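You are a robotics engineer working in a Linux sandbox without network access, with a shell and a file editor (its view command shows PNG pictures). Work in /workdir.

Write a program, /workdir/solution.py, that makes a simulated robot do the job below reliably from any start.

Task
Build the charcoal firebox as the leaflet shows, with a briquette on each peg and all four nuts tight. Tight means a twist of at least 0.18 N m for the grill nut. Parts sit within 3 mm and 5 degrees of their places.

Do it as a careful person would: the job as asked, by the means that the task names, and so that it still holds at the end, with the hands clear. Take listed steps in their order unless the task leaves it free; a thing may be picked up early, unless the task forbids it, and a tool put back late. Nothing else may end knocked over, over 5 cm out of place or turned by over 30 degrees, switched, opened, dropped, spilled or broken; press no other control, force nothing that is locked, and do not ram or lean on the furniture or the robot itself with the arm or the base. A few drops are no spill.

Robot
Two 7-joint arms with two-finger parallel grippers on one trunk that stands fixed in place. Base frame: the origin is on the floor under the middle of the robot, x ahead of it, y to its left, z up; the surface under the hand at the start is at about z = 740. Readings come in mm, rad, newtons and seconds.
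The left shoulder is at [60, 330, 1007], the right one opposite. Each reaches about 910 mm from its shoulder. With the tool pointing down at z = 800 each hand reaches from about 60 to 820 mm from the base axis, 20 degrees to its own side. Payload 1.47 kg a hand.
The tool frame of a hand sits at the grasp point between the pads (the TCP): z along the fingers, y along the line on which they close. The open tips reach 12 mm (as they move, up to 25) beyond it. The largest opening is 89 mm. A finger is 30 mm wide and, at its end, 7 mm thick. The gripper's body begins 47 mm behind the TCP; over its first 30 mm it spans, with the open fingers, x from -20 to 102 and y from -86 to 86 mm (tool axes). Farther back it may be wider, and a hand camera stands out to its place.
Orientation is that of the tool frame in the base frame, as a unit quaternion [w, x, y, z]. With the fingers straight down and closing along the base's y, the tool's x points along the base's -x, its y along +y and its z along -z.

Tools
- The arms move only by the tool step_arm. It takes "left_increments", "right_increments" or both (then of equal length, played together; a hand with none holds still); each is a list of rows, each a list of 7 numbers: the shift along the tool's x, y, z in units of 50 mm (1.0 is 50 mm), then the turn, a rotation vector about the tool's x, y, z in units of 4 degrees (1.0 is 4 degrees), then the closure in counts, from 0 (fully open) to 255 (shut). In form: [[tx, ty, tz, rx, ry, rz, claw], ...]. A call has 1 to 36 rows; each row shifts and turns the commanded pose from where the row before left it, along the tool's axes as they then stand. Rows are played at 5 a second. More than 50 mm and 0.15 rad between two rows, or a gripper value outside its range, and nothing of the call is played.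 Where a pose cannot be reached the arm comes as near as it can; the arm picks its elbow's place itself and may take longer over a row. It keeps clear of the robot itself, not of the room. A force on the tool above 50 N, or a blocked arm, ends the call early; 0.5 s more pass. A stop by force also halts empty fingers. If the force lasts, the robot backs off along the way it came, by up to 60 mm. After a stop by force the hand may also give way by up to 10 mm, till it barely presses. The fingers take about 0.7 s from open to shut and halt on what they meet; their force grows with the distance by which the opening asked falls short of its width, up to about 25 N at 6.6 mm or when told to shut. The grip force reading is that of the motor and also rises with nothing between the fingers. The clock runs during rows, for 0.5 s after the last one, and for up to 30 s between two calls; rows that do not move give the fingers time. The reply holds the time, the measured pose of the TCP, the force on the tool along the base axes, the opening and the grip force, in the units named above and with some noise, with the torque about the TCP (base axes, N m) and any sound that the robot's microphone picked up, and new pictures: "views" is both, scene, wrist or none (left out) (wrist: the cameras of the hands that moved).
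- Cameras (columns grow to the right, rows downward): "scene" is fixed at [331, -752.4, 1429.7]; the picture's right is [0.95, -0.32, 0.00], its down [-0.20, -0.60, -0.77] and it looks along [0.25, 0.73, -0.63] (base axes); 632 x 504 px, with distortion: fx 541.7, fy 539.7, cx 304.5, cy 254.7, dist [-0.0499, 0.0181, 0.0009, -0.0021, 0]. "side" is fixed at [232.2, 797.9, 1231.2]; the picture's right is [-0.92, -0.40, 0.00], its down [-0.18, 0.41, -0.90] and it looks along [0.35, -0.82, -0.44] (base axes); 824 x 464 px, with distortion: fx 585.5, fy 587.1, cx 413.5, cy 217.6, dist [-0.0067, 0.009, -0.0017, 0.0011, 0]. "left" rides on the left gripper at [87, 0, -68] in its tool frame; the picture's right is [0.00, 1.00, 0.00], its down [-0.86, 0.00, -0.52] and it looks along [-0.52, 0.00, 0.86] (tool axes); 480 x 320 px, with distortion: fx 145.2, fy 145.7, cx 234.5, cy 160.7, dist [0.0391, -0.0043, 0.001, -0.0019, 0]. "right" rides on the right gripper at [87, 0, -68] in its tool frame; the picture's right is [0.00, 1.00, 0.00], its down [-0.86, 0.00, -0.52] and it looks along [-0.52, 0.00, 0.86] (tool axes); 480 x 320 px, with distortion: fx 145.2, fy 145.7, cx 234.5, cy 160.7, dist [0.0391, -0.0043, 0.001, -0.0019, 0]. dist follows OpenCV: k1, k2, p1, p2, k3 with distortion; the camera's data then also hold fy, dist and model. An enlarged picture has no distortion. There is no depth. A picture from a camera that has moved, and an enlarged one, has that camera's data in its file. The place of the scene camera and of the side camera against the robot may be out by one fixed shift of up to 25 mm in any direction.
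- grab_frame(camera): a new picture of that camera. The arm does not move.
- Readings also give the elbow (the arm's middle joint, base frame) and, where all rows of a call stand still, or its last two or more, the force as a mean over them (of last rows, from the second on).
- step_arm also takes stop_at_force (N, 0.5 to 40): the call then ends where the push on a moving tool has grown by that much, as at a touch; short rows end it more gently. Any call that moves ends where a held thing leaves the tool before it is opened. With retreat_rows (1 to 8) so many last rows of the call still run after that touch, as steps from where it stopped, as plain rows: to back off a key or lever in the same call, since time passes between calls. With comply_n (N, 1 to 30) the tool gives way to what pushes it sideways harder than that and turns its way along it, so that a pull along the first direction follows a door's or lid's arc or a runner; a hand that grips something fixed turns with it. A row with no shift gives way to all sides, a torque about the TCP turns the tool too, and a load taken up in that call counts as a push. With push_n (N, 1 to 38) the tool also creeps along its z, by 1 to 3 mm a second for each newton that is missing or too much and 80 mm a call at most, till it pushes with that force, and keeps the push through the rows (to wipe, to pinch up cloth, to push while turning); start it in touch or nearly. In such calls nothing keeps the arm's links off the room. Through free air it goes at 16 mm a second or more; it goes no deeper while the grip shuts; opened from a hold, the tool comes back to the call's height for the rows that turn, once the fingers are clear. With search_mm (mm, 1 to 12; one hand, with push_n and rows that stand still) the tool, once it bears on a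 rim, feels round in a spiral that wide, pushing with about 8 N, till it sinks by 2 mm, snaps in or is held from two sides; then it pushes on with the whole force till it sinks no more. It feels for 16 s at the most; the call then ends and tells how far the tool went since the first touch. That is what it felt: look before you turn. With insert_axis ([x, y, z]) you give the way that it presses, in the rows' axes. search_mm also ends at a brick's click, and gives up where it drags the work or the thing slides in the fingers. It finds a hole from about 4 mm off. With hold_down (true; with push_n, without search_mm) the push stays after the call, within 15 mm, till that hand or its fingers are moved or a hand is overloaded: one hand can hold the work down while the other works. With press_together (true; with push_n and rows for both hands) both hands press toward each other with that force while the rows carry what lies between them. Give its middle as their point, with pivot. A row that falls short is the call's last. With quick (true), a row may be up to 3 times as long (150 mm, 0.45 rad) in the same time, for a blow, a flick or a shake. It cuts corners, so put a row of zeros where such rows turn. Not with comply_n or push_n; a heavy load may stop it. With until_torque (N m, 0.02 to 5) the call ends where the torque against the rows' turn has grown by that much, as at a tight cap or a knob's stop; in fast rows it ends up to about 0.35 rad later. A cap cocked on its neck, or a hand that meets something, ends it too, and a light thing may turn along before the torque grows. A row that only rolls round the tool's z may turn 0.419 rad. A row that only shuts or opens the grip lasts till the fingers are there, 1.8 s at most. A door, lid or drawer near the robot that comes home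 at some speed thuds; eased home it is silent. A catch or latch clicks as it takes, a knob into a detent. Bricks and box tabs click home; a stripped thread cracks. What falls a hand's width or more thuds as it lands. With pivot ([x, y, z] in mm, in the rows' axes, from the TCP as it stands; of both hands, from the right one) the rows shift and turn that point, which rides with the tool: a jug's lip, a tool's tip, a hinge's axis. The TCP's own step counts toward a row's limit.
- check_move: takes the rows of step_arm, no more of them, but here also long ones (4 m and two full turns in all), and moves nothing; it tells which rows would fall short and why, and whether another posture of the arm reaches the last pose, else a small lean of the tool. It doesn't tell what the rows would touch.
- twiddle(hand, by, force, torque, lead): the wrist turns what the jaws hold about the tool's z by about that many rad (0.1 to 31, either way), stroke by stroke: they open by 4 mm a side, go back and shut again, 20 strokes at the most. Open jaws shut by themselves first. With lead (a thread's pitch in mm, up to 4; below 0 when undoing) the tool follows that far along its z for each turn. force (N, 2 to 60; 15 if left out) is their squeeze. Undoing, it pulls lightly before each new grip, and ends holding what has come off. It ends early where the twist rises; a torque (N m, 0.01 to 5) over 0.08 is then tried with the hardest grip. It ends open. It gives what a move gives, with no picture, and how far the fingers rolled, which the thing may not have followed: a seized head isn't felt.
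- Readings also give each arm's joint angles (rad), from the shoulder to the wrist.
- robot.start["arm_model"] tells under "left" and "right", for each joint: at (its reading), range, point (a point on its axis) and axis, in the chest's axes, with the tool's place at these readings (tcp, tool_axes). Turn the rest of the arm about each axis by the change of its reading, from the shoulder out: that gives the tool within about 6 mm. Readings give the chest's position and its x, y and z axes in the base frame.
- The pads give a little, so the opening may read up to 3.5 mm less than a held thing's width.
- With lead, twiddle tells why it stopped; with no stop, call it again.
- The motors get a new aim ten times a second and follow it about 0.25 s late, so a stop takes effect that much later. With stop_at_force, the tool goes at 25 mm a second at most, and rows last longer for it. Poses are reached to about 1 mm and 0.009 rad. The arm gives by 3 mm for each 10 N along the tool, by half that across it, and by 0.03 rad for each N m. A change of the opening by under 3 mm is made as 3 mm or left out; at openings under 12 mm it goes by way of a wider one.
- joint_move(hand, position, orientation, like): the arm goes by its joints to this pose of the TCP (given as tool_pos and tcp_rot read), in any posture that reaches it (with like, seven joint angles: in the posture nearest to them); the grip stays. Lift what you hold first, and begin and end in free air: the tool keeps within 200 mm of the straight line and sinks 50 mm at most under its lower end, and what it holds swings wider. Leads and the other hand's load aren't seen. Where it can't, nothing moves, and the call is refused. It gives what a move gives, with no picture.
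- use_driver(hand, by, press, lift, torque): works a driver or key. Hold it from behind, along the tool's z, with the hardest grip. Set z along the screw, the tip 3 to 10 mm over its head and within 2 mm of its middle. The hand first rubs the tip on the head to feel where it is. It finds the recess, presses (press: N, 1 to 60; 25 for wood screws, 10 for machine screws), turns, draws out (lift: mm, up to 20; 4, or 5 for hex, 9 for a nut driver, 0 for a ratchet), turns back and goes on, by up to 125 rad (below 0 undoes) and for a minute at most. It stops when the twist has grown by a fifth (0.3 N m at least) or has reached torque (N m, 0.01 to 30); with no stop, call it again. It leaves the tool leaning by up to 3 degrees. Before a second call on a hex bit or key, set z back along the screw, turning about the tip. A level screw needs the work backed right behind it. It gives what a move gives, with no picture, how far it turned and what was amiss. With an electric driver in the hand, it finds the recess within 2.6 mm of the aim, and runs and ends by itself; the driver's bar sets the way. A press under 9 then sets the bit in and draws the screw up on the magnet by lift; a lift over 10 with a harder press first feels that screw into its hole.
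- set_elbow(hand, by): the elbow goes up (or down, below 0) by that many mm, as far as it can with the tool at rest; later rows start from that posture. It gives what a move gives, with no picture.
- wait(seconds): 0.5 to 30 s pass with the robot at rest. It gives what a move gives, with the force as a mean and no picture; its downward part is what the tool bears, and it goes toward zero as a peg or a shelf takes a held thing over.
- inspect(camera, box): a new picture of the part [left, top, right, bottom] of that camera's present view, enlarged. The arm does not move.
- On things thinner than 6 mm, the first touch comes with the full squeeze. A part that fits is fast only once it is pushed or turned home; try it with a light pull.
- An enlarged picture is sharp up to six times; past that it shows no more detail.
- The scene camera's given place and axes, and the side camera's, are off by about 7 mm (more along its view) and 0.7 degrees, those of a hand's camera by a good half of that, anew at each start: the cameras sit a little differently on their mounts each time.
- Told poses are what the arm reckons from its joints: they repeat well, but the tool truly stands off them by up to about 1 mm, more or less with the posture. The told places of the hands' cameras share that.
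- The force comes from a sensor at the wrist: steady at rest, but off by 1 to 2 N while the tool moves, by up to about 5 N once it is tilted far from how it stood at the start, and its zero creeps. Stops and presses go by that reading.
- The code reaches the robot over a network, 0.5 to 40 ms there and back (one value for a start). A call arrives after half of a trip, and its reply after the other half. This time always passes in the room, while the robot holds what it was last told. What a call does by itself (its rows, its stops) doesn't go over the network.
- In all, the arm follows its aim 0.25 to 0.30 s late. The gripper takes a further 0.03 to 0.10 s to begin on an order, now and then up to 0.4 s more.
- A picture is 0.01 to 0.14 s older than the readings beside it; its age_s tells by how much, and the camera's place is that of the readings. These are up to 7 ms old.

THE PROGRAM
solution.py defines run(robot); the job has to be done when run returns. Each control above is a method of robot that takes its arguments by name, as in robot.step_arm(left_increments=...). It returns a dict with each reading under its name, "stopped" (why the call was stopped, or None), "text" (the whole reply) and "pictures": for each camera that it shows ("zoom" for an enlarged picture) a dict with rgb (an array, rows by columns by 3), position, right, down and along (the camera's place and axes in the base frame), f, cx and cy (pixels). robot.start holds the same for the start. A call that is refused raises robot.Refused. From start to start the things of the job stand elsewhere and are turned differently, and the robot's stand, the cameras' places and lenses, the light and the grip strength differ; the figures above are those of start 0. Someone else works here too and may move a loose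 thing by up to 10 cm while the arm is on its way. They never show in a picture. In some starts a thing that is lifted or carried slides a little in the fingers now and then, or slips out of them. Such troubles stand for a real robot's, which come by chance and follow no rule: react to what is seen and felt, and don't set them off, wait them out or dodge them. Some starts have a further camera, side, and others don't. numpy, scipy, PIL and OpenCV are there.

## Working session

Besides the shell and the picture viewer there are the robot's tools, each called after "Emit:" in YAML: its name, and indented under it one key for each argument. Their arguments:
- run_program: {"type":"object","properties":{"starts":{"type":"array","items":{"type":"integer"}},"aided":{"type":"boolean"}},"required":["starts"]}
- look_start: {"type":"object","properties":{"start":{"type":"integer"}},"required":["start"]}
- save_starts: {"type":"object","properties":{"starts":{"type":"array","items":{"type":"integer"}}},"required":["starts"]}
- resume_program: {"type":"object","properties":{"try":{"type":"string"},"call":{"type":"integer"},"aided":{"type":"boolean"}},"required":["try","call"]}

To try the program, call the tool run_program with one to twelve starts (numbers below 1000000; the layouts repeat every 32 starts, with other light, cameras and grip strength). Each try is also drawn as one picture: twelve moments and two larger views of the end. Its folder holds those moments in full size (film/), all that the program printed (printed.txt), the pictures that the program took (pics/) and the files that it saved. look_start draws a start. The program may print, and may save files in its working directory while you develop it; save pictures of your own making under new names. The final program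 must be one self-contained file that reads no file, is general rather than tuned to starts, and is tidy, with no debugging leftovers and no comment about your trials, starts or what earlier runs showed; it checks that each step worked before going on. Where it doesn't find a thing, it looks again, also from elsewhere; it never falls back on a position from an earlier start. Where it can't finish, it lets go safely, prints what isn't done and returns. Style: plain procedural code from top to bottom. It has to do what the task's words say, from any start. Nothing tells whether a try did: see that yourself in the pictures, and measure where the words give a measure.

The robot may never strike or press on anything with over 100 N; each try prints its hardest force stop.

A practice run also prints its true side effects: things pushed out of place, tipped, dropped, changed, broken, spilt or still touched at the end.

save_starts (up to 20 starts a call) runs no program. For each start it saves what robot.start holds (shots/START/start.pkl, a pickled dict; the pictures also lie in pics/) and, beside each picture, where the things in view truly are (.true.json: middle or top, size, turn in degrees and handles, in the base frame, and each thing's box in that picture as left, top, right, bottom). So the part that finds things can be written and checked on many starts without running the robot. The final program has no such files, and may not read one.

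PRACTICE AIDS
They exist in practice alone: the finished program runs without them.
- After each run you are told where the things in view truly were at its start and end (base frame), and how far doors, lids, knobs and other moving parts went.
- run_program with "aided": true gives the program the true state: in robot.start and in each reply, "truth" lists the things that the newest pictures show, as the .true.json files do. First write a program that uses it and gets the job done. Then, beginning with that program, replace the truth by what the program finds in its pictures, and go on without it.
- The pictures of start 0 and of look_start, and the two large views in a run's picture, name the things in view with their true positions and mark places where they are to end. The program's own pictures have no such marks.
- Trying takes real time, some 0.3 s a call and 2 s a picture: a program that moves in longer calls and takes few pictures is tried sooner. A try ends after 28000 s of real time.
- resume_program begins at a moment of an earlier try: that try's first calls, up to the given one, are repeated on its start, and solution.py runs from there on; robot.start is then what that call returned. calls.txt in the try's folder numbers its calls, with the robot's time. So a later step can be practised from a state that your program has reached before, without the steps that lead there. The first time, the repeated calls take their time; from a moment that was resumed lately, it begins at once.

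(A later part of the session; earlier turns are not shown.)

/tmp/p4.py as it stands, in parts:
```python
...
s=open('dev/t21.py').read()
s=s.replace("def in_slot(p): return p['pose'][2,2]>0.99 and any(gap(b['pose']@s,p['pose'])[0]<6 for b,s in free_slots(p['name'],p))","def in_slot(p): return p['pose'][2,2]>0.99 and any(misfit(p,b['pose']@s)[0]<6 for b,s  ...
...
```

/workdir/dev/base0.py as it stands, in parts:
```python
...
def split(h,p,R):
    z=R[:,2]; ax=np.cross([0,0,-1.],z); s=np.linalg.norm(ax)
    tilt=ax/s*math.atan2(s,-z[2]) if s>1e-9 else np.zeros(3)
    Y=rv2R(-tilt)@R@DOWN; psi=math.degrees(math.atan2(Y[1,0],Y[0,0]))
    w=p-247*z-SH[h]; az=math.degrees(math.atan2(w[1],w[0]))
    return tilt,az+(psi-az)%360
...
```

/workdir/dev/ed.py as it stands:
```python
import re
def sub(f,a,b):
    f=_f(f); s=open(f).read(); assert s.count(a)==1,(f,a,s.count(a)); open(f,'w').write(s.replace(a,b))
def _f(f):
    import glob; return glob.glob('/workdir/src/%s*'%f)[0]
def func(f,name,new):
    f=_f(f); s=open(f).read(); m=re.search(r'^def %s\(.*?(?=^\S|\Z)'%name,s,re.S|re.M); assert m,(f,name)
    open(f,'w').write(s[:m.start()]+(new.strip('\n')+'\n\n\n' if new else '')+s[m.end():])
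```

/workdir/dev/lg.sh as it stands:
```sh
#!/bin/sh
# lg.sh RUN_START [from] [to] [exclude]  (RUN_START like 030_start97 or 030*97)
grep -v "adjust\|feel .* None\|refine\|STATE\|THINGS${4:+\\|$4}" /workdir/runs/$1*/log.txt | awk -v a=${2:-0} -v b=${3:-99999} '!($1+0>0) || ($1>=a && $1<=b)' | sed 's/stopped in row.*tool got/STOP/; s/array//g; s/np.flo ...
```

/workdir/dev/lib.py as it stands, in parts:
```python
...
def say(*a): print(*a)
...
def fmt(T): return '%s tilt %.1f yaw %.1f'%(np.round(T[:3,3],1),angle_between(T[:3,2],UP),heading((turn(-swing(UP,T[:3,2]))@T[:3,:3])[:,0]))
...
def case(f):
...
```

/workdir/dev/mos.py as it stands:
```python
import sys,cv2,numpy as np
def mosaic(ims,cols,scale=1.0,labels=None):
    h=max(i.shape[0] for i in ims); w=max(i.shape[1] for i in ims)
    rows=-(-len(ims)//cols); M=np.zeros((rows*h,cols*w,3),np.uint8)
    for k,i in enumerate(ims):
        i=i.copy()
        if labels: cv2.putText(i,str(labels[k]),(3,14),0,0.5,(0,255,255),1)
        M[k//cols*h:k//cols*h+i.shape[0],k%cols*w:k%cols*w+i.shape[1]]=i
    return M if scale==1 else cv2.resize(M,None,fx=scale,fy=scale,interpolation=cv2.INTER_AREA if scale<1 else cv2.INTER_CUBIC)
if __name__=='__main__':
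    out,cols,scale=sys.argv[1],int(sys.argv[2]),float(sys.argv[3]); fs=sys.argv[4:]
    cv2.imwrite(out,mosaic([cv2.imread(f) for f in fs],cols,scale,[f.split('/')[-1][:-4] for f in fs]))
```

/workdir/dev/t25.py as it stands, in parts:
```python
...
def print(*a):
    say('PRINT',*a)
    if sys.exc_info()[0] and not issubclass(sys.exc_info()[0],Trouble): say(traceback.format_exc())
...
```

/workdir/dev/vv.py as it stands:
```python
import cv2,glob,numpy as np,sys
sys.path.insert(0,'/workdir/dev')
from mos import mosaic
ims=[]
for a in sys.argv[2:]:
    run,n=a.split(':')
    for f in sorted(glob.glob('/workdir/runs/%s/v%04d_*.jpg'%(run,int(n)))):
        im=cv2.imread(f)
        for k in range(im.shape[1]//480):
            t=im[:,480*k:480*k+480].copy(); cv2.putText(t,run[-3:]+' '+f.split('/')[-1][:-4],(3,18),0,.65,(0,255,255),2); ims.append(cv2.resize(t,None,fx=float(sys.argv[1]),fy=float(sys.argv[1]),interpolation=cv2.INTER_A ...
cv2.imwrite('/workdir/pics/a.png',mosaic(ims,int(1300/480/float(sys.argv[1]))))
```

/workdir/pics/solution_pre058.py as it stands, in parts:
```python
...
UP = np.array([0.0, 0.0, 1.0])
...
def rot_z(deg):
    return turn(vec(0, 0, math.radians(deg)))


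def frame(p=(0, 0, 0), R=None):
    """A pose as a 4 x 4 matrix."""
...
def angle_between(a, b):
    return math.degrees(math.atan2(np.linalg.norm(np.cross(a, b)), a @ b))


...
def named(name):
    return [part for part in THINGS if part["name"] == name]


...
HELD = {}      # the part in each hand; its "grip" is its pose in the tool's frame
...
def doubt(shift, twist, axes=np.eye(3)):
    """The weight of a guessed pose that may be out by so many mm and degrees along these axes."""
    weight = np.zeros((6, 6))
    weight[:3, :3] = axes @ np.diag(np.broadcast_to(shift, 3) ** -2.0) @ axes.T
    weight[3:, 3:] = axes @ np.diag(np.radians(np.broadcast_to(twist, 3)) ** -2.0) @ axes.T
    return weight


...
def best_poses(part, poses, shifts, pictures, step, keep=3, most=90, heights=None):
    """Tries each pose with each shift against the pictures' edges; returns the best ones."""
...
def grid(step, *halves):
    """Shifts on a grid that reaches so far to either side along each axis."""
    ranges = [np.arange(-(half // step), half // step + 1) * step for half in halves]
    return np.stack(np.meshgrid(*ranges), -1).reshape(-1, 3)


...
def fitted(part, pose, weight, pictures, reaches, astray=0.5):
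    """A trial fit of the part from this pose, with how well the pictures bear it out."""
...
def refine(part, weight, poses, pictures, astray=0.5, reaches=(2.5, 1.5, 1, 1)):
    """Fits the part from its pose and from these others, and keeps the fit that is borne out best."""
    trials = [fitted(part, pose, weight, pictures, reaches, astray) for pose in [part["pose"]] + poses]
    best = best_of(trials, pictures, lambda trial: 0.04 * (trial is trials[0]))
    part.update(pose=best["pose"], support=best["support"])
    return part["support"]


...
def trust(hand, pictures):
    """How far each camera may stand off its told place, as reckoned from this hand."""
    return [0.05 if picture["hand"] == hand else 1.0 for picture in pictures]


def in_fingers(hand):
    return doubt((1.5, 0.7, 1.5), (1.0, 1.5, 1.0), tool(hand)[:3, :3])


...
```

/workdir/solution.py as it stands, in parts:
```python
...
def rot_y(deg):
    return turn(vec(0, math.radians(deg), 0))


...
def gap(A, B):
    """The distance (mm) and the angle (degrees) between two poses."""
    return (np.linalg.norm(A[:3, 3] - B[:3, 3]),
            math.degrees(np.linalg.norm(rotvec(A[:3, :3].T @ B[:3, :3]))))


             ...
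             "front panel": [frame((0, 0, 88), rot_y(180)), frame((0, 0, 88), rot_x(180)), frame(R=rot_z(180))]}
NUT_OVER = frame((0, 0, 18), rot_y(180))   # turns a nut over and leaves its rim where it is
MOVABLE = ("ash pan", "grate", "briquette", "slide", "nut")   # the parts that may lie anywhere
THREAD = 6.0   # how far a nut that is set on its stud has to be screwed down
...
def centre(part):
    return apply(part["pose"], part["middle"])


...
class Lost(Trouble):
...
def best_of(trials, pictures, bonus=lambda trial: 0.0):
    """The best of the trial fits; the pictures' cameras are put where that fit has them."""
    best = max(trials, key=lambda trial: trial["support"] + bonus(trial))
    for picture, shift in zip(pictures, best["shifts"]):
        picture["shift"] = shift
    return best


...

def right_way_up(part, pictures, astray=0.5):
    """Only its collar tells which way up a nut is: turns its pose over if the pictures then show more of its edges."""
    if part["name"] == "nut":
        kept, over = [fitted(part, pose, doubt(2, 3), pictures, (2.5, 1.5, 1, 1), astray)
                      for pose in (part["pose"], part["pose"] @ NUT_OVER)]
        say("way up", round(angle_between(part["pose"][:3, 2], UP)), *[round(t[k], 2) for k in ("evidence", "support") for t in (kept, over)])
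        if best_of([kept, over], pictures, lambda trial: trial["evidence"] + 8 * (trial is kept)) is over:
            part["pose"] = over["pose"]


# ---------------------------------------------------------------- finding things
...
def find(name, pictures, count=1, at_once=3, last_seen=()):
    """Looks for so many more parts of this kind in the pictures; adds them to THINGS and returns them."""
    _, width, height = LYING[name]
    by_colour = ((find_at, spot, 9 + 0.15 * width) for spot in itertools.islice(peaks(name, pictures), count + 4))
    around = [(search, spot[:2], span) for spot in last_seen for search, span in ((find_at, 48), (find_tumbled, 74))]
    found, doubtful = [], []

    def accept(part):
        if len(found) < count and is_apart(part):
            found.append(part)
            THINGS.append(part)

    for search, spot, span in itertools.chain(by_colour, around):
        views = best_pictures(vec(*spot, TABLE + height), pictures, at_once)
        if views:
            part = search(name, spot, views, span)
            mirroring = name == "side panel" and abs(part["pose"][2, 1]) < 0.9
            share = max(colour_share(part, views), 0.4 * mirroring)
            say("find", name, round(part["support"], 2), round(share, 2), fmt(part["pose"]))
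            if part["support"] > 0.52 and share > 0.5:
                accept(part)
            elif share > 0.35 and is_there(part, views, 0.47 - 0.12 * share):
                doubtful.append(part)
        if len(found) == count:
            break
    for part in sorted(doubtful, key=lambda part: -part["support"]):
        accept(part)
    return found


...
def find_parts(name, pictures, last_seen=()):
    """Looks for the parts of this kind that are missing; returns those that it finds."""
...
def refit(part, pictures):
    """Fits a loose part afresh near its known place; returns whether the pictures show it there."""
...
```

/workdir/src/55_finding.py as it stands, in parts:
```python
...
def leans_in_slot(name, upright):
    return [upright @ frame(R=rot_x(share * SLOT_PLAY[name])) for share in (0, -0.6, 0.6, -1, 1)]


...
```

Emit:
run_program:
  starts: [120,121,122,123,124,125,126,127]

```text
start 120: the program ran to its end; ended at 1883 s after 1136 calls; force stops 0; side effects: none; picture: runs/058_start120/film.png
truly, at the start (base frame, mm): cast iron hearth middle [597.0, 59.0, 755.0], turned -82.0 degrees; corner post middle [630.0, 205.0, 810.0], turned -90.0 degrees; corner post middle [692.0, 205.0, 810.0], turned -90.0 degrees; corner post middle [754.0, 205.0, 810.0], turned -90.0 degrees; corner post middle [816.0, 205.0, 810.0], turned -90.0 degrees; side panel middle [722.0, 355.0, 792.0], turned -90.0 degrees; side panel middle [770.0, 355.0, 792.0], turned -90.0 degrees; side panel middle [818.0, 355.0, 792.0], turned -90.0 degrees; front panel middle [671.0, 355.0, 792.0], turned -90.0 degrees; draft slide middle [565.0, 332.0, 752.0], turned -171.0 degrees; ash pan middle [565.0, -98.0, 756.0], turned 12.0 degrees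; fire grate middle [586.0, -255.0, 766.0], turned -93.0 degrees; hex briquette middle [576.0, -354.0, 765.0], turned -57.0 degrees; hex briquette middle [643.0, -363.0, 763.0], turned -6.0 degrees; hex briquette middle [717.0, -286.0, 768.0], turned 114.0 degrees; hex briquette middle [785.0, -256.0, 768.0], turned -21.0 degrees
truly, at the end (base frame, mm): cast iron hearth middle [560.0, 58.0, 755.0], turned -81.0 degrees; corner post middle [629.0, 9.0, 812.0], turned -81.0 degrees; corner post middle [610.0, 127.0, 812.0], turned -80.0 degrees; corner post middle [511.0, -11.0, 812.0], turned -171.0 degrees; corner post middle [491.0, 107.0, 812.0], turned -170.0 degrees; side panel middle [619.0, 67.0, 810.0], turned 100.0 degrees; side panel middle [570.0, -1.0, 810.0], turned -171.0 degrees; side panel middle [551.0, 117.0, 810.0], turned -170.0 degrees; front panel middle [504.0, 48.0, 810.0], turned 99.0 degrees; draft slide middle [480.0, 45.0, 756.0], turned -81.0 degrees; ash pan middle [560.0, 59.0, 774.0], turned 9.0 degrees; fire grate middle [560.0, 58.0, 793.0], turned -81.0 degrees; hex briquette middle [590.0, 39.0, 806.0], turned -21.0 degrees; hex briquette middle [580.0, 88.0, 806.0], turned 99.0 degrees; hex briquette middle [539.0, 28.0, 806.0], turned 99.0 degrees; hex briquette middle [531.0, 78.0, 806.0], turned -21.0 degrees
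drops side :1 side :1 side :1 front:1 slide:2 | built 14 of 15

start 121: the program ran to its end; ended at 1558 s after 883 calls; force stops 0; side effects: fb side0 was dropped, not set down; fb side2 was dropped, not set down; fb damper was dropped, not set down; fb side1 was dropped, not set down; picture: runs/058_start121/film.png
truly, at the start (base frame, mm): cast iron hearth middle [615.0, 48.0, 755.0], turned -176.0 degrees; corner post middle [580.0, 205.0, 810.0], turned -90.0 degrees; corner post middle [642.0, 205.0, 810.0], turned -90.0 degrees; corner post middle [704.0, 205.0, 810.0], turned -90.0 degrees; corner post middle [766.0, 205.0, 810.0], turned -90.0 degrees; side panel middle [671.0, 355.0, 792.0], turned -90.0 degrees; side panel middle [719.0, 355.0, 792.0], turned -90.0 degrees; side panel middle [767.0, 355.0, 792.0], turned -90.0 degrees; front panel middle [621.0, 355.0, 792.0], turned -90.0 degrees; draft slide middle [465.0, 406.0, 747.0], turned -151.0 degrees; ash pan middle [507.0, -103.0, 756.0], turned -89.0 degrees; fire grate middle [495.0, -271.0, 766.0], turned 180.0 degrees; hex briquette middle [728.0, -260.0, 768.0], turned -23.0 degrees; hex briquette middle [589.0, -273.0, 768.0], turned 23.0 degrees; hex briquette middle [798.0, -370.0, 760.0], turned 94.0 degrees; hex briquette middle [666.0, -305.0, 768.0], turned 12.0 degrees
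truly, at the end (base frame, mm): cast iron hearth middle [562.0, 48.0, 755.0], turned -174.0 degrees; corner post middle [628.0, -6.0, 812.0], turned -84.0 degrees; corner post middle [616.0, 114.0, 812.0], turned -84.0 degrees; corner post middle [508.0, -18.0, 812.0], turned -84.0 degrees; corner post middle [496.0, 102.0, 812.0], turned -88.0 degrees; side panel middle [622.0, 55.0, 810.0], turned -84.0 degrees; side panel middle [568.0, -12.0, 810.0], turned 6.0 degrees; side panel middle [556.0, 107.0, 810.0], turned -174.0 degrees; front panel middle [499.0, 41.0, 810.0], turned -84.0 degrees; draft slide middle [491.0, 40.0, 797.0], turned -84.0 degrees; ash pan middle [561.0, 48.0, 774.0], turned -84.0 degrees; fire grate middle [562.0, 48.0, 793.0], turned -174.0 degrees; hex briquette middle [540.0, 21.0, 806.0], turned -26.0 degrees; hex briquette middle [589.0, 26.0, 806.0], turned 34.0 degrees; hex briquette middle [535.0, 70.0, 806.0], turned 156.0 degrees; hex briquette middle [584.0, 76.0, 806.0], turned 95.0 degrees
drops side :1 side :1 side :1 front:1 slide:2 | built 15 of 15

start 122: the program ran to its end; ended at 942 s after 538 calls; force stops 0; side effects: none; picture: runs/058_start122/film.png
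truly, at the start (base frame, mm): cast iron hearth middle [520.0, 149.0, 755.0], turned -90.0 degrees; corner post middle [580.0, 305.0, 810.0], turned -90.0 degrees; corner post middle [642.0, 305.0, 810.0], turned -90.0 degrees; corner post middle [704.0, 305.0, 810.0], turned -90.0 degrees; corner post middle [766.0, 305.0, 810.0], turned -90.0 degrees; side panel middle [671.0, 455.0, 792.0], turned -90.0 degrees; side panel middle [719.0, 455.0, 792.0], turned -90.0 degrees; side panel middle [767.0, 455.0, 792.0], turned -90.0 degrees; front panel middle [621.0, 455.0, 792.0], turned -90.0 degrees; draft slide middle [398.0, 517.0, 744.0], turned -54.0 degrees; ash pan middle [537.0, -5.0, 756.0], turned -90.0 degrees; fire grate middle [537.0, -126.0, 766.0], turned -90.0 degrees; hex briquette middle [526.0, -208.0, 768.0], turned -143.0 degrees; hex briquette middle [686.0, -170.0, 768.0], turned 168.0 degrees; hex briquette middle [631.0, -166.0, 768.0], turned 89.0 degrees; hex briquette middle [731.0, -275.0, 760.0], turned -131.0 degrees
truly, at the end (base frame, mm): cast iron hearth middle [520.0, 149.0, 755.0], turned -90.0 degrees; corner post middle [580.0, 89.0, 812.0], turned -90.0 degrees; corner post middle [580.0, 209.0, 812.0], turned -90.0 degrees; corner post middle [460.0, 90.0, 812.0], turned -90.0 degrees; corner post middle [460.0, 210.0, 812.0], turned -90.0 degrees; side panel middle [654.0, 201.0, 741.0], turned 112.0 degrees; side panel middle [580.0, 149.0, 810.0], turned 90.0 degrees; side panel middle [520.0, 90.0, 810.0], turned 0.0 degrees; front panel middle [620.0, 455.0, 792.0], turned -90.0 degrees; draft slide middle [398.0, 517.0, 744.0], turned -54.0 degrees; ash pan middle [520.0, 149.0, 774.0], turned -90.0 degrees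; fire grate middle [520.0, 149.0, 793.0], turned -90.0 degrees; hex briquette middle [545.0, 125.0, 806.0], turned -90.0 degrees; hex briquette middle [496.0, 123.0, 806.0], turned 151.0 degrees; hex briquette middle [545.0, 175.0, 806.0], turned 150.0 degrees; hex briquette middle [496.0, 175.0, 806.0], turned -148.0 degrees
drops side :1 side :1 | built 12 of 15

start 123: the program ran to its end; ended at 765 s after 476 calls; force stops 0; side effects: none; picture: runs/058_start123/film.png
truly, at the start (base frame, mm): cast iron hearth middle [533.0, -46.0, 755.0], turned 176.0 degrees; corner post middle [580.0, 105.0, 810.0], turned -90.0 degrees; corner post middle [642.0, 105.0, 810.0], turned -90.0 degrees; corner post middle [704.0, 105.0, 810.0], turned -90.0 degrees; corner post middle [766.0, 105.0, 810.0], turned -90.0 degrees; side panel middle [672.0, 255.0, 792.0], turned -90.0 degrees; side panel middle [720.0, 255.0, 792.0], turned -90.0 degrees; side panel middle [768.0, 255.0, 792.0], turned -90.0 degrees; front panel middle [621.0, 255.0, 792.0], turned -90.0 degrees; draft slide middle [566.0, 368.0, 746.0], turned 42.0 degrees; ash pan middle [492.0, -195.0, 756.0], turned 78.0 degrees; fire grate middle [513.0, -322.0, 766.0], turned -94.0 degrees; hex briquette middle [497.0, -477.0, 756.0], turned 161.0 degrees; hex briquette middle [631.0, -463.0, 765.0], turned 125.0 degrees; hex briquette middle [658.0, -414.0, 768.0], turned 11.0 degrees; hex briquette middle [876.0, -415.0, 760.0], turned 113.0 degrees
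truly, at the end (base frame, mm): cast iron hearth middle [533.0, -46.0, 755.0], turned 176.0 degrees; corner post middle [589.0, -110.0, 812.0], turned -94.0 degrees; corner post middle [597.0, 10.0, 812.0], turned -94.0 degrees; corner post middle [469.0, -102.0, 812.0], turned -94.0 degrees; corner post middle [477.0, 18.0, 812.0], turned 176.0 degrees; side panel middle [746.0, -19.0, 741.0], turned 10.0 degrees; side panel middle [593.0, -50.0, 810.0], turned -94.0 degrees; side panel middle [530.0, -107.0, 810.0], turned -4.0 degrees; front panel middle [620.0, 255.0, 792.0], turned -90.0 degrees; draft slide middle [566.0, 368.0, 745.0], turned 42.0 degrees; ash pan middle [533.0, -46.0, 774.0], turned 86.0 degrees; fire grate middle [533.0, -46.0, 793.0], turned -94.0 degrees; hex briquette middle [554.0, -73.0, 806.0], turned -90.0 degrees; hex briquette middle [561.0, -22.0, 806.0], turned -154.0 degrees; hex briquette middle [507.0, -68.0, 806.0], turned 26.0 degrees; hex briquette middle [510.0, -18.0, 806.0], turned 25.0 degrees
drops side :1 side :1 | built 12 of 15

start 124: the program ran to its end; ended at 1496 s after 894 calls; force stops 0; side effects: fb side2 was dropped, not set down; fb side1 was dropped, not set down; fb side0 was dropped, not set down; fb damper was dropped, not set down; picture: runs/058_start124/film.png
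truly, at the start (base frame, mm): cast iron hearth middle [696.0, -2.0, 755.0], turned -88.0 degrees; corner post middle [630.0, 155.0, 810.0], turned -90.0 degrees; corner post middle [692.0, 155.0, 810.0], turned -90.0 degrees; corner post middle [754.0, 155.0, 810.0], turned -90.0 degrees; corner post middle [816.0, 155.0, 810.0], turned -90.0 degrees; side panel middle [722.0, 305.0, 792.0], turned -90.0 degrees; side panel middle [770.0, 305.0, 792.0], turned -90.0 degrees; side panel middle [817.0, 305.0, 792.0], turned -90.0 degrees; front panel middle [671.0, 305.0, 792.0], turned -90.0 degrees; draft slide middle [641.0, 456.0, 744.0], turned -25.0 degrees; ash pan middle [587.0, -155.0, 756.0], turned -90.0 degrees; fire grate middle [529.0, -280.0, 763.0], turned 119.0 degrees; hex briquette middle [652.0, -367.0, 768.0], turned 82.0 degrees; hex briquette middle [868.0, -305.0, 756.0], turned -63.0 degrees; hex briquette middle [772.0, -363.0, 768.0], turned 143.0 degrees; hex briquette middle [747.0, -427.0, 760.0], turned -53.0 degrees
truly, at the end (base frame, mm): cast iron hearth middle [532.0, -12.0, 755.0], turned -84.0 degrees; corner post middle [599.0, -65.0, 812.0], turned -84.0 degrees; corner post middle [585.0, 55.0, 812.0], turned -84.0 degrees; corner post middle [480.0, -78.0, 812.0], turned -174.0 degrees; corner post middle [466.0, 42.0, 812.0], turned -173.0 degrees; side panel middle [592.0, -6.0, 810.0], turned -83.0 degrees; side panel middle [540.0, -72.0, 810.0], turned -174.0 degrees; side panel middle [525.0, 48.0, 810.0], turned 7.0 degrees; front panel middle [470.0, -18.0, 810.0], turned -84.0 degrees; draft slide middle [462.0, -20.0, 797.0], turned -84.0 degrees; ash pan middle [533.0, -12.0, 774.0], turned -83.0 degrees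; fire grate middle [532.0, -11.0, 793.0], turned -173.0 degrees; hex briquette middle [560.0, -34.0, 806.0], turned 95.0 degrees; hex briquette middle [506.0, 11.0, 806.0], turned 157.0 degrees; hex briquette middle [511.0, -39.0, 806.0], turned 156.0 degrees; hex briquette middle [554.0, 17.0, 806.0], turned 36.0 degrees
drops side :1 side :1 side :1 front:1 slide:2 | built 15 of 15

start 125: the program ran to its end; ended at 1223 s after 751 calls; force stops 1, the hardest at 50 N; side effects: none; picture: runs/058_start125/film.png
truly, at the start (base frame, mm): cast iron hearth middle [613.0, 69.0, 755.0], turned -94.0 degrees; corner post middle [580.0, 205.0, 810.0], turned -90.0 degrees; corner post middle [642.0, 205.0, 810.0], turned -90.0 degrees; corner post middle [704.0, 205.0, 810.0], turned -90.0 degrees; corner post middle [766.0, 205.0, 810.0], turned -90.0 degrees; side panel middle [671.0, 355.0, 792.0], turned -90.0 degrees; side panel middle [719.0, 355.0, 792.0], turned -90.0 degrees; side panel middle [767.0, 355.0, 792.0], turned -90.0 degrees; front panel middle [621.0, 355.0, 792.0], turned -90.0 degrees; draft slide middle [450.0, 335.0, 744.0], turned -108.0 degrees; ash pan middle [520.0, -86.0, 756.0], turned 74.0 degrees; fire grate middle [522.0, -234.0, 766.0], turned 152.0 degrees; hex briquette middle [705.0, -275.0, 768.0], turned 109.0 degrees; hex briquette middle [607.0, -363.0, 765.0], turned -74.0 degrees; hex briquette middle [641.0, -257.0, 768.0], turned 74.0 degrees; hex briquette middle [818.0, -348.0, 756.0], turned -96.0 degrees
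truly, at the end (base frame, mm): cast iron hearth middle [532.0, 74.0, 755.0], turned -94.0 degrees; corner post middle [588.0, 10.0, 812.0], turned -94.0 degrees; corner post middle [595.0, 131.0, 812.0], turned -94.0 degrees; corner post middle [468.0, 18.0, 812.0], turned -94.0 degrees; corner post middle [475.0, 138.0, 812.0], turned -93.0 degrees; side panel middle [592.0, 71.0, 810.0], turned 87.0 degrees; side panel middle [528.0, 14.0, 810.0], turned 177.0 degrees; side panel middle [536.0, 134.0, 810.0], turned 176.0 degrees; front panel middle [469.0, 78.0, 810.0], turned -93.0 degrees; draft slide middle [461.0, 78.0, 797.0], turned -93.0 degrees; ash pan middle [532.0, 74.0, 774.0], turned 87.0 degrees; fire grate middle [532.0, 74.0, 793.0], turned 176.0 degrees; hex briquette middle [505.0, 51.0, 806.0], turned 86.0 degrees; hex briquette middle [556.0, 47.0, 806.0], turned -33.0 degrees; hex briquette middle [559.0, 98.0, 806.0], turned 146.0 degrees; hex briquette middle [507.0, 102.0, 806.0], turned 26.0 degrees
drops side :1 side :1 side :1 front:1 slide:2 | built 15 of 15

start 126: the program ran to its end; ended at 1364 s after 822 calls; force stops 0; side effects: fb damper was dropped, not set down; fb side1 was dropped, not set down; fb front was dropped, not set down; fb side2 was dropped, not set down; picture: runs/058_start126/film.png
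truly, at the start (base frame, mm): cast iron hearth middle [542.0, 74.0, 755.0], turned 169.0 degrees; corner post middle [580.0, 205.0, 810.0], turned -90.0 degrees; corner post middle [642.0, 205.0, 810.0], turned -90.0 degrees; corner post middle [704.0, 205.0, 810.0], turned -90.0 degrees; corner post middle [766.0, 205.0, 810.0], turned -90.0 degrees; side panel middle [671.0, 355.0, 792.0], turned -90.0 degrees; side panel middle [719.0, 355.0, 792.0], turned -90.0 degrees; side panel middle [767.0, 355.0, 792.0], turned -90.0 degrees; front panel middle [621.0, 355.0, 792.0], turned -90.0 degrees; draft slide middle [422.0, 435.0, 744.0], turned -36.0 degrees; ash pan middle [480.0, -95.0, 756.0], turned -91.0 degrees; fire grate middle [533.0, -234.0, 766.0], turned -179.0 degrees; hex briquette middle [490.0, -377.0, 760.0], turned -79.0 degrees; hex briquette middle [580.0, -313.0, 768.0], turned -88.0 degrees; hex briquette middle [693.0, -315.0, 768.0], turned -23.0 degrees; hex briquette middle [755.0, -281.0, 768.0], turned 48.0 degrees
truly, at the end (base frame, mm): cast iron hearth middle [542.0, 74.0, 755.0], turned 169.0 degrees; corner post middle [590.0, 4.0, 812.0], turned -101.0 degrees; corner post middle [613.0, 122.0, 812.0], turned -101.0 degrees; corner post middle [472.0, 27.0, 812.0], turned -100.0 degrees; corner post middle [494.0, 145.0, 812.0], turned -101.0 degrees; side panel middle [602.0, 63.0, 810.0], turned 79.0 degrees; side panel middle [531.0, 15.0, 810.0], turned 169.0 degrees; side panel middle [554.0, 133.0, 810.0], turned 169.0 degrees; front panel middle [480.0, 87.0, 810.0], turned -101.0 degrees; draft slide middle [472.0, 89.0, 797.0], turned -101.0 degrees; ash pan middle [542.0, 75.0, 774.0], turned -101.0 degrees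; fire grate middle [543.0, 75.0, 793.0], turned 169.0 degrees; hex briquette middle [562.0, 45.0, 806.0], turned -42.0 degrees; hex briquette middle [572.0, 94.0, 806.0], turned -42.0 degrees; hex briquette middle [513.0, 54.0, 806.0], turned -41.0 degrees; hex briquette middle [522.0, 104.0, 806.0], turned 19.0 degrees
drops side :1 side :1 side :1 front:1 slide:2 | built 15 of 15

start 127: the program ran to its end; ended at 1229 s after 659 calls; force stops 0; side effects: none; picture: runs/058_start127/film.png
truly, at the start (base frame, mm): cast iron hearth middle [502.0, 40.0, 755.0], turned -87.0 degrees; corner post middle [580.0, 205.0, 810.0], turned -90.0 degrees; corner post middle [642.0, 205.0, 810.0], turned -90.0 degrees; corner post middle [704.0, 205.0, 810.0], turned -90.0 degrees; corner post middle [766.0, 205.0, 810.0], turned -90.0 degrees; side panel middle [672.0, 355.0, 792.0], turned -90.0 degrees; side panel middle [720.0, 355.0, 792.0], turned -90.0 degrees; side panel middle [768.0, 355.0, 792.0], turned -90.0 degrees; front panel middle [621.0, 355.0, 792.0], turned -90.0 degrees; draft slide middle [569.0, 483.0, 744.0], turned 178.0 degrees; ash pan middle [537.0, -105.0, 756.0], turned -90.0 degrees; fire grate middle [537.0, -226.0, 766.0], turned -90.0 degrees; hex briquette middle [799.0, -354.0, 764.0], turned -113.0 degrees; hex briquette middle [629.0, -258.0, 768.0], turned -6.0 degrees; hex briquette middle [561.0, -378.0, 760.0], turned 180.0 degrees; hex briquette middle [803.0, -259.0, 760.0], turned 115.0 degrees
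truly, at the end (base frame, mm): cast iron hearth middle [502.0, 40.0, 755.0], turned -87.0 degrees; corner post middle [565.0, -17.0, 812.0], turned -87.0 degrees; corner post middle [559.0, 102.0, 812.0], turned -87.0 degrees; corner post middle [445.0, -23.0, 812.0], turned -177.0 degrees; corner post middle [439.0, 96.0, 812.0], turned -87.0 degrees; side panel middle [562.0, 42.0, 810.0], turned 93.0 degrees; side panel middle [506.0, -20.0, 810.0], turned -177.0 degrees; side panel middle [627.0, 264.0, 785.0], turned -126.0 degrees; front panel middle [620.0, 355.0, 792.0], turned -90.0 degrees; draft slide middle [569.0, 483.0, 744.0], turned 178.0 degrees; ash pan middle [502.0, 39.0, 774.0], turned -87.0 degrees; fire grate middle [502.0, 40.0, 793.0], turned -87.0 degrees; hex briquette middle [476.0, 64.0, 806.0], turned -87.0 degrees; hex briquette middle [526.0, 67.0, 806.0], turned -149.0 degrees; hex briquette middle [528.0, 17.0, 806.0], turned -87.0 degrees; hex briquette middle [479.0, 12.0, 806.0], turned 93.0 degrees
drops side :1 side :1 side :1 | built 12 of 15
```

```bash
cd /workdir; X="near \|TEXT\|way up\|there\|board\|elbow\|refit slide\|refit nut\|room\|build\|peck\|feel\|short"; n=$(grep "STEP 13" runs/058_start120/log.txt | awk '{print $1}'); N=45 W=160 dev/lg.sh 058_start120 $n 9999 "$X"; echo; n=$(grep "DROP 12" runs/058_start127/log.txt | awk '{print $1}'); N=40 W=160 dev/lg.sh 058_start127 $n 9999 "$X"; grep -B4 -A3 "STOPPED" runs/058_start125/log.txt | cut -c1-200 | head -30
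```

```text
 741 1135.5 seat side panel 0.79 1.3 0.3
 741 1135.5 STEP 13 front panel
 745 1144.0 refit front panel [0.55, 0.54, 0.55, 0.43, 0.4, 0.39, 0.28, 0.27] [-4. 0.8 -0.1] [673. 355.8 747.6] tilt 3.6 yaw -90.3
 745 1144.0 plan front panel left 5.0 18 [668. 355.8 825.9] tilt 3.6 yaw 89.7 hearth [501. 48.8 844.4] tilt 0.2 yaw 99.4
 749 1149.4 last look 0.59 [0.7 0.2]
 753 1154.7 shut 1.9 2
 758 1165.4 DROP 13 front panel 8/13 [541. 125. 955.]
 758 1165.4 PRINT Looking again, as it was dropped.
 764 1171.3 look around front panel [540.65 124.79 954.55]
 764 1171.3 find front panel 0.65 1.0 [605.1 203.9 768.2] tilt 99.6 yaw 36.2
 768 1186.5 refit front panel [0.64, 0.64, 0.64, 0.64, 0.33, 0.48, 0.69] [ 0.2 -1.4 -4.5] [605.3 203.4 768.3] tilt 99.3 yaw -143.6
 768 1186.5 plan front panel left 66.0 88.8 [564.3 230.9 770.6] tilt 9.9 yaw -147.9 air [564.3 230.9 770.6] tilt 9.9 yaw -147.9
 772 1193.3 last look 0.67 [0.6 0.1]
 778 1204.4 shut 88.8 88
 781 1207.5 grip [ 1.4 -0.3 0.9] [-0.4 0.6 1.4] 0.7
 782 1207.5 grip [ 0.1 0.4 -0.2] [ 0.1 -0. 0.1] 0.7
 787 1219.4 grip [-0.1 -0.4 0.3] [-0.3 -0.1 -0.1] 0.69
 788 1223.1 off goal right [ 310. -510. 1010.] tilt 0.0 yaw 180.0 [ 311.5 -511.1 1012.5] tilt 0.2 yaw -179.8 [-0.099, -0.644, -0.414, 2.428, -0.251, 1.323, -0.3
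 791 1228.0 meeting [422.9 10.1 980. ] tilt 50.4 yaw 11.9 [ 389.3 -42.8 1028.6] tilt 50.5 yaw 176.8 [0.372, 0.049, -0.007, 2.126, 0.958, 1.223, -3.042] [0.323, 
 794 1234.0 taken 1.9 [0.4 0.4 1.2] [-1.7 -1. -3.6]
 802 1252.8 grip [ 1. -0.2 0.3] [-0. 0.3 0.1] 0.53
 810 1268.3 seat front panel 0.47 0.6 0.2
 810 1268.3 STEP 14 slide
 815 1292.5 reposture left [-0.126, -0.644, -0.394, 2.44, -0.243, 1.314, -0.382]
 817 1294.6 plan slide left 41.3 78.0 [559.8 348.6 775.9] tilt 39.9 yaw 98.7 slide's stand [633.8 354.8 798.7] tilt 25.0 yaw 179.9
 822 1306.5 last look 0.68 [0.5 0.1]
 826 1311.9 shut 64.0 64
 829 1315.0 grip [-0.3 -0.5 0.4] [-0.2 0.7 -0.1] 0.67
 834 1322.8 grip [-0.1 0.1 -0.1] [ 0. -0.8 0.2] 0.71
 853 1343.0 seat slide 0.54 0.6 1.2
 859 1356.0 plan slide left 4.7 24 [601.1 354.2 809.9] tilt 8.7 yaw 179.6 hearth [478.5 44.7 835.4] tilt 5.0 yaw -170.6
 862 1367.8 reposture left [-0.126, -0.642, -0.394, 2.44, -0.241, 1.314, -0.387]
 865 1371.8 last look 0.67 [0.4 0. ]
 871 1378.9 shut 13.9 14
 874 1381.9 grip [-0. -0.1 -0.7] [-0.4 -0.2 -0.3] 0.76
 876 1385.4 DROP 14 slide 2/14 [616. 355. 954.]
 876 1385.4 PRINT Looking again, as it was dropped.
 882 1389.9 look around slide [616.05 354.8 953.77]
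 882 1389.9 find slide 0.68 0.9 [468.6 306.6 740.9] tilt 65.0 yaw 77.1
 886 1406.3 reposture left [-0.124, -0.642, -0.393, 2.436, -0.243, 1.316, -0.386]
 888 1408.8 plan slide left 51.3 78.0 [511.2 296.4 768.6] tilt 39.8 yaw 167.3 slide's stand [619.4 354.7 798.9] tilt 25.0 yaw 179.3
 892 1417.0 last look 0.73 [0.3 0. ]
 896 1422.5 shut 64.0 64
 899 1425.5 grip [-0.9 0.1 1. ] [1. 0.1 0.1] 0.7
 902 1435.2 off goal right [578.2 180.3 947.1] tilt 46.8 yaw 136.4 [576.2 180.9 943.2] tilt 46.4 yaw 136.6 [0.496, 0.559, 0.309, 1.655, 0.773, 0.319, 0.794]

 568 919.9 DROP 12 side panel 9/17 [602. 208. 956.]
 568 919.9 PRINT Looking again, as it was dropped.
 575 925.4 look around side panel [602.21 208.17 955.59]
 575 925.4 find side panel 0.54 0.4 [621.8 176.4 749.2] tilt 12.7 yaw 179.8
 575 925.4 find side panel 0.54 0.4 [712.2 191.6 822.1] tilt 118.5 yaw 21.0
 580 960.7 refit side panel [0.27, 0.23, 0.27, 0.23, 0.22] [-1.6 1.4 -0.6] [621.5 175.4 749.2] tilt 15.8 yaw 179.9
 580 960.7 PRINT Looking again, as the side panel is not where it was.
 586 965.5 look around side panel [622.87 186.01 792.1 ]
 586 965.5 find side panel 0.55 0.4 [628.4 190.1 836.5] tilt 171.0 yaw 12.1
 586 965.5 find side panel 0.42 0.4 [638.4 261.5 735.9] tilt 8.1 yaw -127.2
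 591 1000.7 refit side panel [0.23, 0.21, 0.21, 0.2, 0.24] [-6.8 -2. 0.4] [622. 175.7 749.8] tilt 7.4 yaw 180.0
 591 1000.7 PRINT Looking again, as the side panel is not where it was.
 597 1005.7 look around side panel [629.07 183.32 793.05]
 597 1005.7 find side panel 0.55 0.4 [626.9 175.9 748.4] tilt 9.0 yaw 179.9
 597 1005.7 find side panel 0.48 0.4 [632.7 261.9 736.1] tilt 10.7 yaw -126.2
 601 1040.3 refit side panel [0.22, 0.22, 0.21, 0.2, 0.22] [-5.3 -1.2 1.6] [621.5 187.5 837. ] tilt 172.2 yaw -0.8
 601 1040.3 PRINT Looking again, as the side panel is not where it was.
 607 1045.3 look around side panel [626.75 182.72 791.87]
 607 1045.3 find side panel 0.54 0.4 [598. 175.9 749.8] tilt 9.7 yaw 179.9
 607 1045.3 find side panel 0.44 0.4 [633.6 263.8 732. ] tilt 8.0 yaw -126.8
 611 1079.1 refit side panel [0.24, 0.21, 0.24, 0.21, 0.22] [-0.5 1.3 -0.6] [597.5 175.4 749.6] tilt 12.1 yaw 179.9
 611 1079.1 PRINT Looking again, as the side panel is not where it was.
 617 1084.1 look around side panel [598.01 183.26 793.18]
 617 1084.1 find side panel 0.55 0.4 [625.1 176.3 749.2] tilt 8.5 yaw 179.9
 617 1084.1 find side panel 0.43 0.4 [633.6 258.7 736.8] tilt 5.7 yaw -126.1
 629 1123.6 look everywhere side panel
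 629 1123.6 firebox 0.63 [501.8 40.2 739.8] tilt 0.1 yaw -87.1 [0.4 0.1]
 633 1142.8 refit side panel [0.26, 0.24, 0.21, 0.21] [-3.4 -2.3 0.3] [621.6 175.6 749.4] tilt 6.8 yaw -180.0
 633 1142.8 PRINT Looking again, as the side panel is not where it was.
 639 1147.6 look around side panel [624.85 183.01 792.74]
 639 1147.6 find side panel 0.55 0.4 [628.4 189.5 836.7] tilt 171.3 yaw 3.8
 639 1147.6 find side panel 0.43 0.4 [633.5 263.3 733. ] tilt 6.8 yaw -126.7
 643 1182.0 refit side panel [0.22, 0.22, 0.21, 0.21, 0.25] [-6.8 -1.6 -0.6] [621.8 175.7 748.9] tilt 7.3 yaw 180.0
 643 1182.0 PRINT Looking again, as the side panel is not where it was.
 649 1188.4 look around side panel [628.65 182.88 793.17]
 649 1188.4 find side panel 0.52 0.4 [654.5 188.8 835.7] tilt 171.9 yaw -19.9
 649 1188.4 find side panel 0.45 0.4 [631.9 262.6 731.5] tilt 11.1 yaw -126.5
 653 1223.1 refit side panel [0.24, 0.22, 0.21, 0.19, 0.25] [-3.9 -2.6 1.2] [649.5 175.6 749.6] tilt 5.8 yaw 180.0
 653 1223.1 PRINT Looking again, as the side panel is not where it was.
 659 1228.8 look around side panel [653.39 182.65 792.15]
 655 1045.3 adjust [  0.07   0.16 -10.87] 0.16 [ 0.1   0.11 -0.05]
 656 1046.4 feel left None [-0.1  0.   0.5] [0.3 0.4 0.4]
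 656 1046.4 adjust [ 0.07 -0.04 -0.47] 0.07 [0.02 0.27 0.02]
 657 1051.2 feel left stopped in row 20 (left hand): the force on the tool changed by as much as was asked; the commanded pose now lies on the row's line, as far along as the tool got [ 0.2 -0.5  2.3]
 658 1053.2 STOPPED step_arm stopped in row 8 (left hand): the force on the tool passed its limit at 50 N (the readings are from after the stop); the commanded pose is now the measured one
 658 1053.2 freed [-6.9  0.6 -3. ] [-0.3  0.2  0.2]
 659 1054.4 STATE advance slide
 663 1073.4 reposture left [-0.126, -0.639, -0.393, 2.436, -0.243, 1.316, -0.384]
```

```bash
cd /workdir/dev && cat > t_front.py <<'E'
from lib import *
import lib, multiprocessing as mp
lib.say=lambda *a: None
C=[]
for f in sorted(glob.glob('/workdir/runs/04[15]*/log.txt')+glob.glob('/workdir/runs/058*/log.txt')):
    inp=False
    for l in open(f):
        w=l.split()
        if ' plan ' in l: inp='plan front panel' in l
        if 'refit front panel' in l: C.append((f[:-8],int(w[0]),'refit'))
        elif inp and len(w)>2 and w[2]=='grip': C.append((f[:-8],int(w[0]),'check_grip'))
        elif 'seat front panel' in l: C.append((f[:-8],int(w[0]),'locate'))
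def one(c):
    f='%s/case_%04d_%s.pkl'%c
    if not glob.glob(f): return None
    a=case(f); astray=0.5
    if c[2]=='refit':
        part,pics=a
        if part['name']!='front panel': return None
        part=min(named('front panel'),key=lambda p:0); refine(part,doubt(3,3),best_poses(part,leans_in_slot('front panel',part['pose']),grid(1.5,6,6,3),pics,1.5),pics)
    elif c[2]=='check_grip':
        h,pics=a; part=HELD[h]; astray=trust(h,pics); refine(part,in_fingers(h),[],pics,astray)
    else:
        pics=a[2]; part=named('front panel')[0]; refine(part,doubt(1,1),best_poses(part,[part['pose']],grid(.7,4,4,0),pics,.7),pics)
    k,o=[fitted(part,p,doubt(2,3),pics,(2.5,1.5,1,1),astray) for p in (part['pose'],part['pose']@frame(R=rot_z(180)))]
    return (c[0][-12:],c[1],c[2],round(angle_between(part['pose'][:3,2],UP)),*[round(float(t[q]),2) for q in ('evidence','support') for t in (k,o)])
if __name__=='__main__':
    with mp.Pool(2) as P: R=[r for r in P.map(one,C,2) if r]
    print(len(R),np.round(np.percentile([r[4]-r[5] for r in R],(0,5,10,25,50,75,100)),1))
    for r in sorted(R,key=lambda r:r[4]-r[5])[:22]: print(r)
    print([r for r in R if '058_start120' in r[0]])
E
time python t_front.py 2>&1 | cut -c1-700; python vv.py 0.9 058_start120:768
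```

```text
121 [-137.6  -55.9   -5.6   48.    82.1  102.9  148.5]
('058_start120', 802, 'check_grip', 0, 106.0, 243.55, 0.43, 0.66)
('/041_start96', 80, 'refit', 78, 152.57, 262.27, 0.6, 0.58)
('/041_start96', 119, 'refit', 90, 202.01, 305.97, 0.61, 0.59)
('/041_start96', 123, 'refit', 90, 203.17, 294.38, 0.62, 0.58)
('/041_start96', 174, 'check_grip', 37, 4.37, 72.36, 0.31, 0.48)
('058_start120', 810, 'locate', 0, 123.13, 180.72, 0.48, 0.73)
('058_start120', 787, 'check_grip', 51, 182.45, 238.38, 0.69, 0.61)
('058_start120', 782, 'check_grip', 99, 104.58, 151.8, 0.69, 0.64)
('058_start120', 781, 'check_grip', 99, 105.51, 152.21, 0.7, 0.64)
('/041_start96', 190, 'check_grip', 0, 133.38, 164.21, 0.49, 0.66)
('/041_start99', 133, 'refit', 2, 60.49, 79.9, 0.36, 0.42)
('041_start101', 136, 'check_grip', 0, 73.41, 80.14, 0.39, 0.42)
('/041_start96', 147, 'refit', 92, -11.62, -6.01, 0.28, 0.29)
('045_start142', 522, 'check_grip', 0, 122.17, 118.16, 0.47, 0.52)
('/041_start97', 162, 'locate', 1, 59.14, 54.68, 0.36, 0.37)
('041_start100', 73, 'check_grip', 21, 115.41, 110.11, 0.45, 0.49)
('045_start137', 491, 'locate', 0, 170.79, 165.3, 0.61, 0.62)
('058_start121', 697, 'locate', 0, 213.3, 202.24, 0.65, 0.65)
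('/041_start97', 75, 'check_grip', 0, 92.23, 74.76, 0.41, 0.41)
('/041_start98', 491, 'locate', 0, 214.45, 194.22, 0.52, 0.56)
('045_start133', 513, 'check_grip', 0, 104.42, 82.06, 0.46, 0.48)
('045_start132', 505, 'check_grip', 0, 191.4, 162.78, 0.56, 0.6)
[('058_start120', 745, 'refit', 4, 247.16, 156.54, 0.55, 0.53), ('058_start120', 768, 'refit', 99, 354.72, 251.78, 0.64, 0.69), ('058_start120', 781, 'check_grip', 99, 105.51, 152.21, 0.7, 0.64), ('058_start120', 782, 'check_grip', 99, 104.58, 151.8, 0.69, 0.64), ('058_start120', 787, 'check_grip', 51, 182.45, 238.38, 0.69, 0.61), ('058_start120', 802, 'check_grip', 0, 106.0, 243.55, 0.43, 0.66), ('058_start120', 810, 'locate', 0, 123.13, 180.72, 0.48, 0.73)]
real	0m20.546s
user	0m38.618s
sys	0m0.628s
```

View /workdir/pics/a.png

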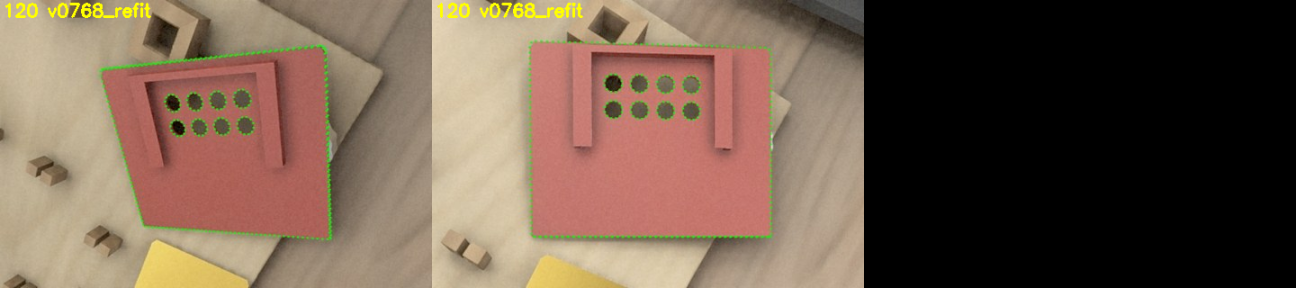

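```bash
cd /workdir && python - <<'E'
import sys; sys.path.insert(0,'dev')
from ed import *
sub('30','''NUT_OVER = frame((0, 0, 18), rot_y(180))   # turns a nut over and leaves its rim where it is
''','''# Turns that only hide or show a collar or rails, and how many more edge points have to speak for each.
OVERTURNS = {"nut": (frame((0, 0, 18), rot_y(180)), 8), "front panel": (frame(R=rot_z(180)), 28)}
''')
func('50','right_way_up','''def right_way_up(part, pictures, astray=0.5):
    """Turns the pose of a nut or of the front panel over if the pictures then show more of its edges."""
    if part["name"] in OVERTURNS:
        overturn, margin = OVERTURNS[part["name"]]
        kept, over = [fitted(part, pose, doubt(2, 3), pictures, (2.5, 1.5, 1, 1), astray)
                      for pose in (part["pose"], part["pose"] @ overturn)]
        say("way up", round(angle_between(part["pose"][:3, 2], UP)), *[round(t[k], 2) for k in ("evidence", "support") for t in (kept, over)])
        if best_of([kept, over], pictures, lambda trial: trial["evidence"] + margin * (trial is kept)) is over:
            part["pose"] = over["pose"]
''')
sub('55','''    for part in sorted(doubtful, key=lambda part: -part["support"]):
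        accept(part)
''','''    for _, part in sorted(doubtful, key=lambda pair: -pair[0]):
        accept(part)
''')
sub('55','''                doubtful.append(part)
''','''                ruled_out = any(np.linalg.norm(centre(part) - missed) < 40 for missed in last_seen)
                doubtful.append((part["support"] - 0.15 * ruled_out, part))
''')
E
grep -n NUT_OVER src/*.py; cd dev; cat > t_r.py <<'E'
from lib import *
import lib
lib.say=lambda *a: print(*a) if a[0] in ('way up','refit','find') else None
for c in ['058_start120/case_0768_refit*','058_start120/case_0745_refit*','057_start135/case_1010_refit*']:
    p,pics=case(c); p=min(named(p['name']),key=lambda q:gap(q['pose'],p['pose'])[0]); print(refit(p,pics))
pics,name,spots=case('058_start127/case_0597_around*'); print([fmt(p['pose']) for p in find_parts(name,pics,spots)])
E
python t_r.py | cut -c1-170; cd ..; python dev/strip.py && rm -rf src_059 && cp -r src src_059 && cp solution.py pics/solution_059.py; grep -n "say(\|show(\|keep(\|open(" solution.py | head; python -c "
import runpy; m=runpy.run_path('solution.py'); print('run' in m)"
```

```text
way up 99 251.53 354.7 0.69 0.64
refit front panel [np.float64(0.64), np.float64(0.64), np.float64(0.64), np.float64(0.64), np.float64(0.33), np.float64(0.48), np.float64(0.69)] [ 0.  -0.5  0.2] [605.2 2
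True
way up 4 246.48 155.21 0.55 0.53
refit front panel [np.float64(0.55), np.float64(0.54), np.float64(0.55), np.float64(0.43), np.float64(0.4), np.float64(0.39), np.float64(0.28), np.float64(0.27)] [-4.   0
True
way up 31 63.89 96.2 0.62 0.62
refit nut [np.float64(0.62), np.float64(0.47), np.float64(0.42), np.float64(0.37), np.float64(0.44)] [-0.1 -0.5  1. ] [602.8 -73.5 872.5] tilt 148.9 yaw 17.3
True
find side panel 0.55 0.4 [626.1 189.5 836. ] tilt 171.2 yaw 8.8
find side panel 0.49 0.4 [632.7 261.8 736.5] tilt 10.7 yaw -126.2
['[632.7 261.8 736.5] tilt 10.7 yaw -126.2']
unused top-level: []
2518 lines; over 120: []
True
```

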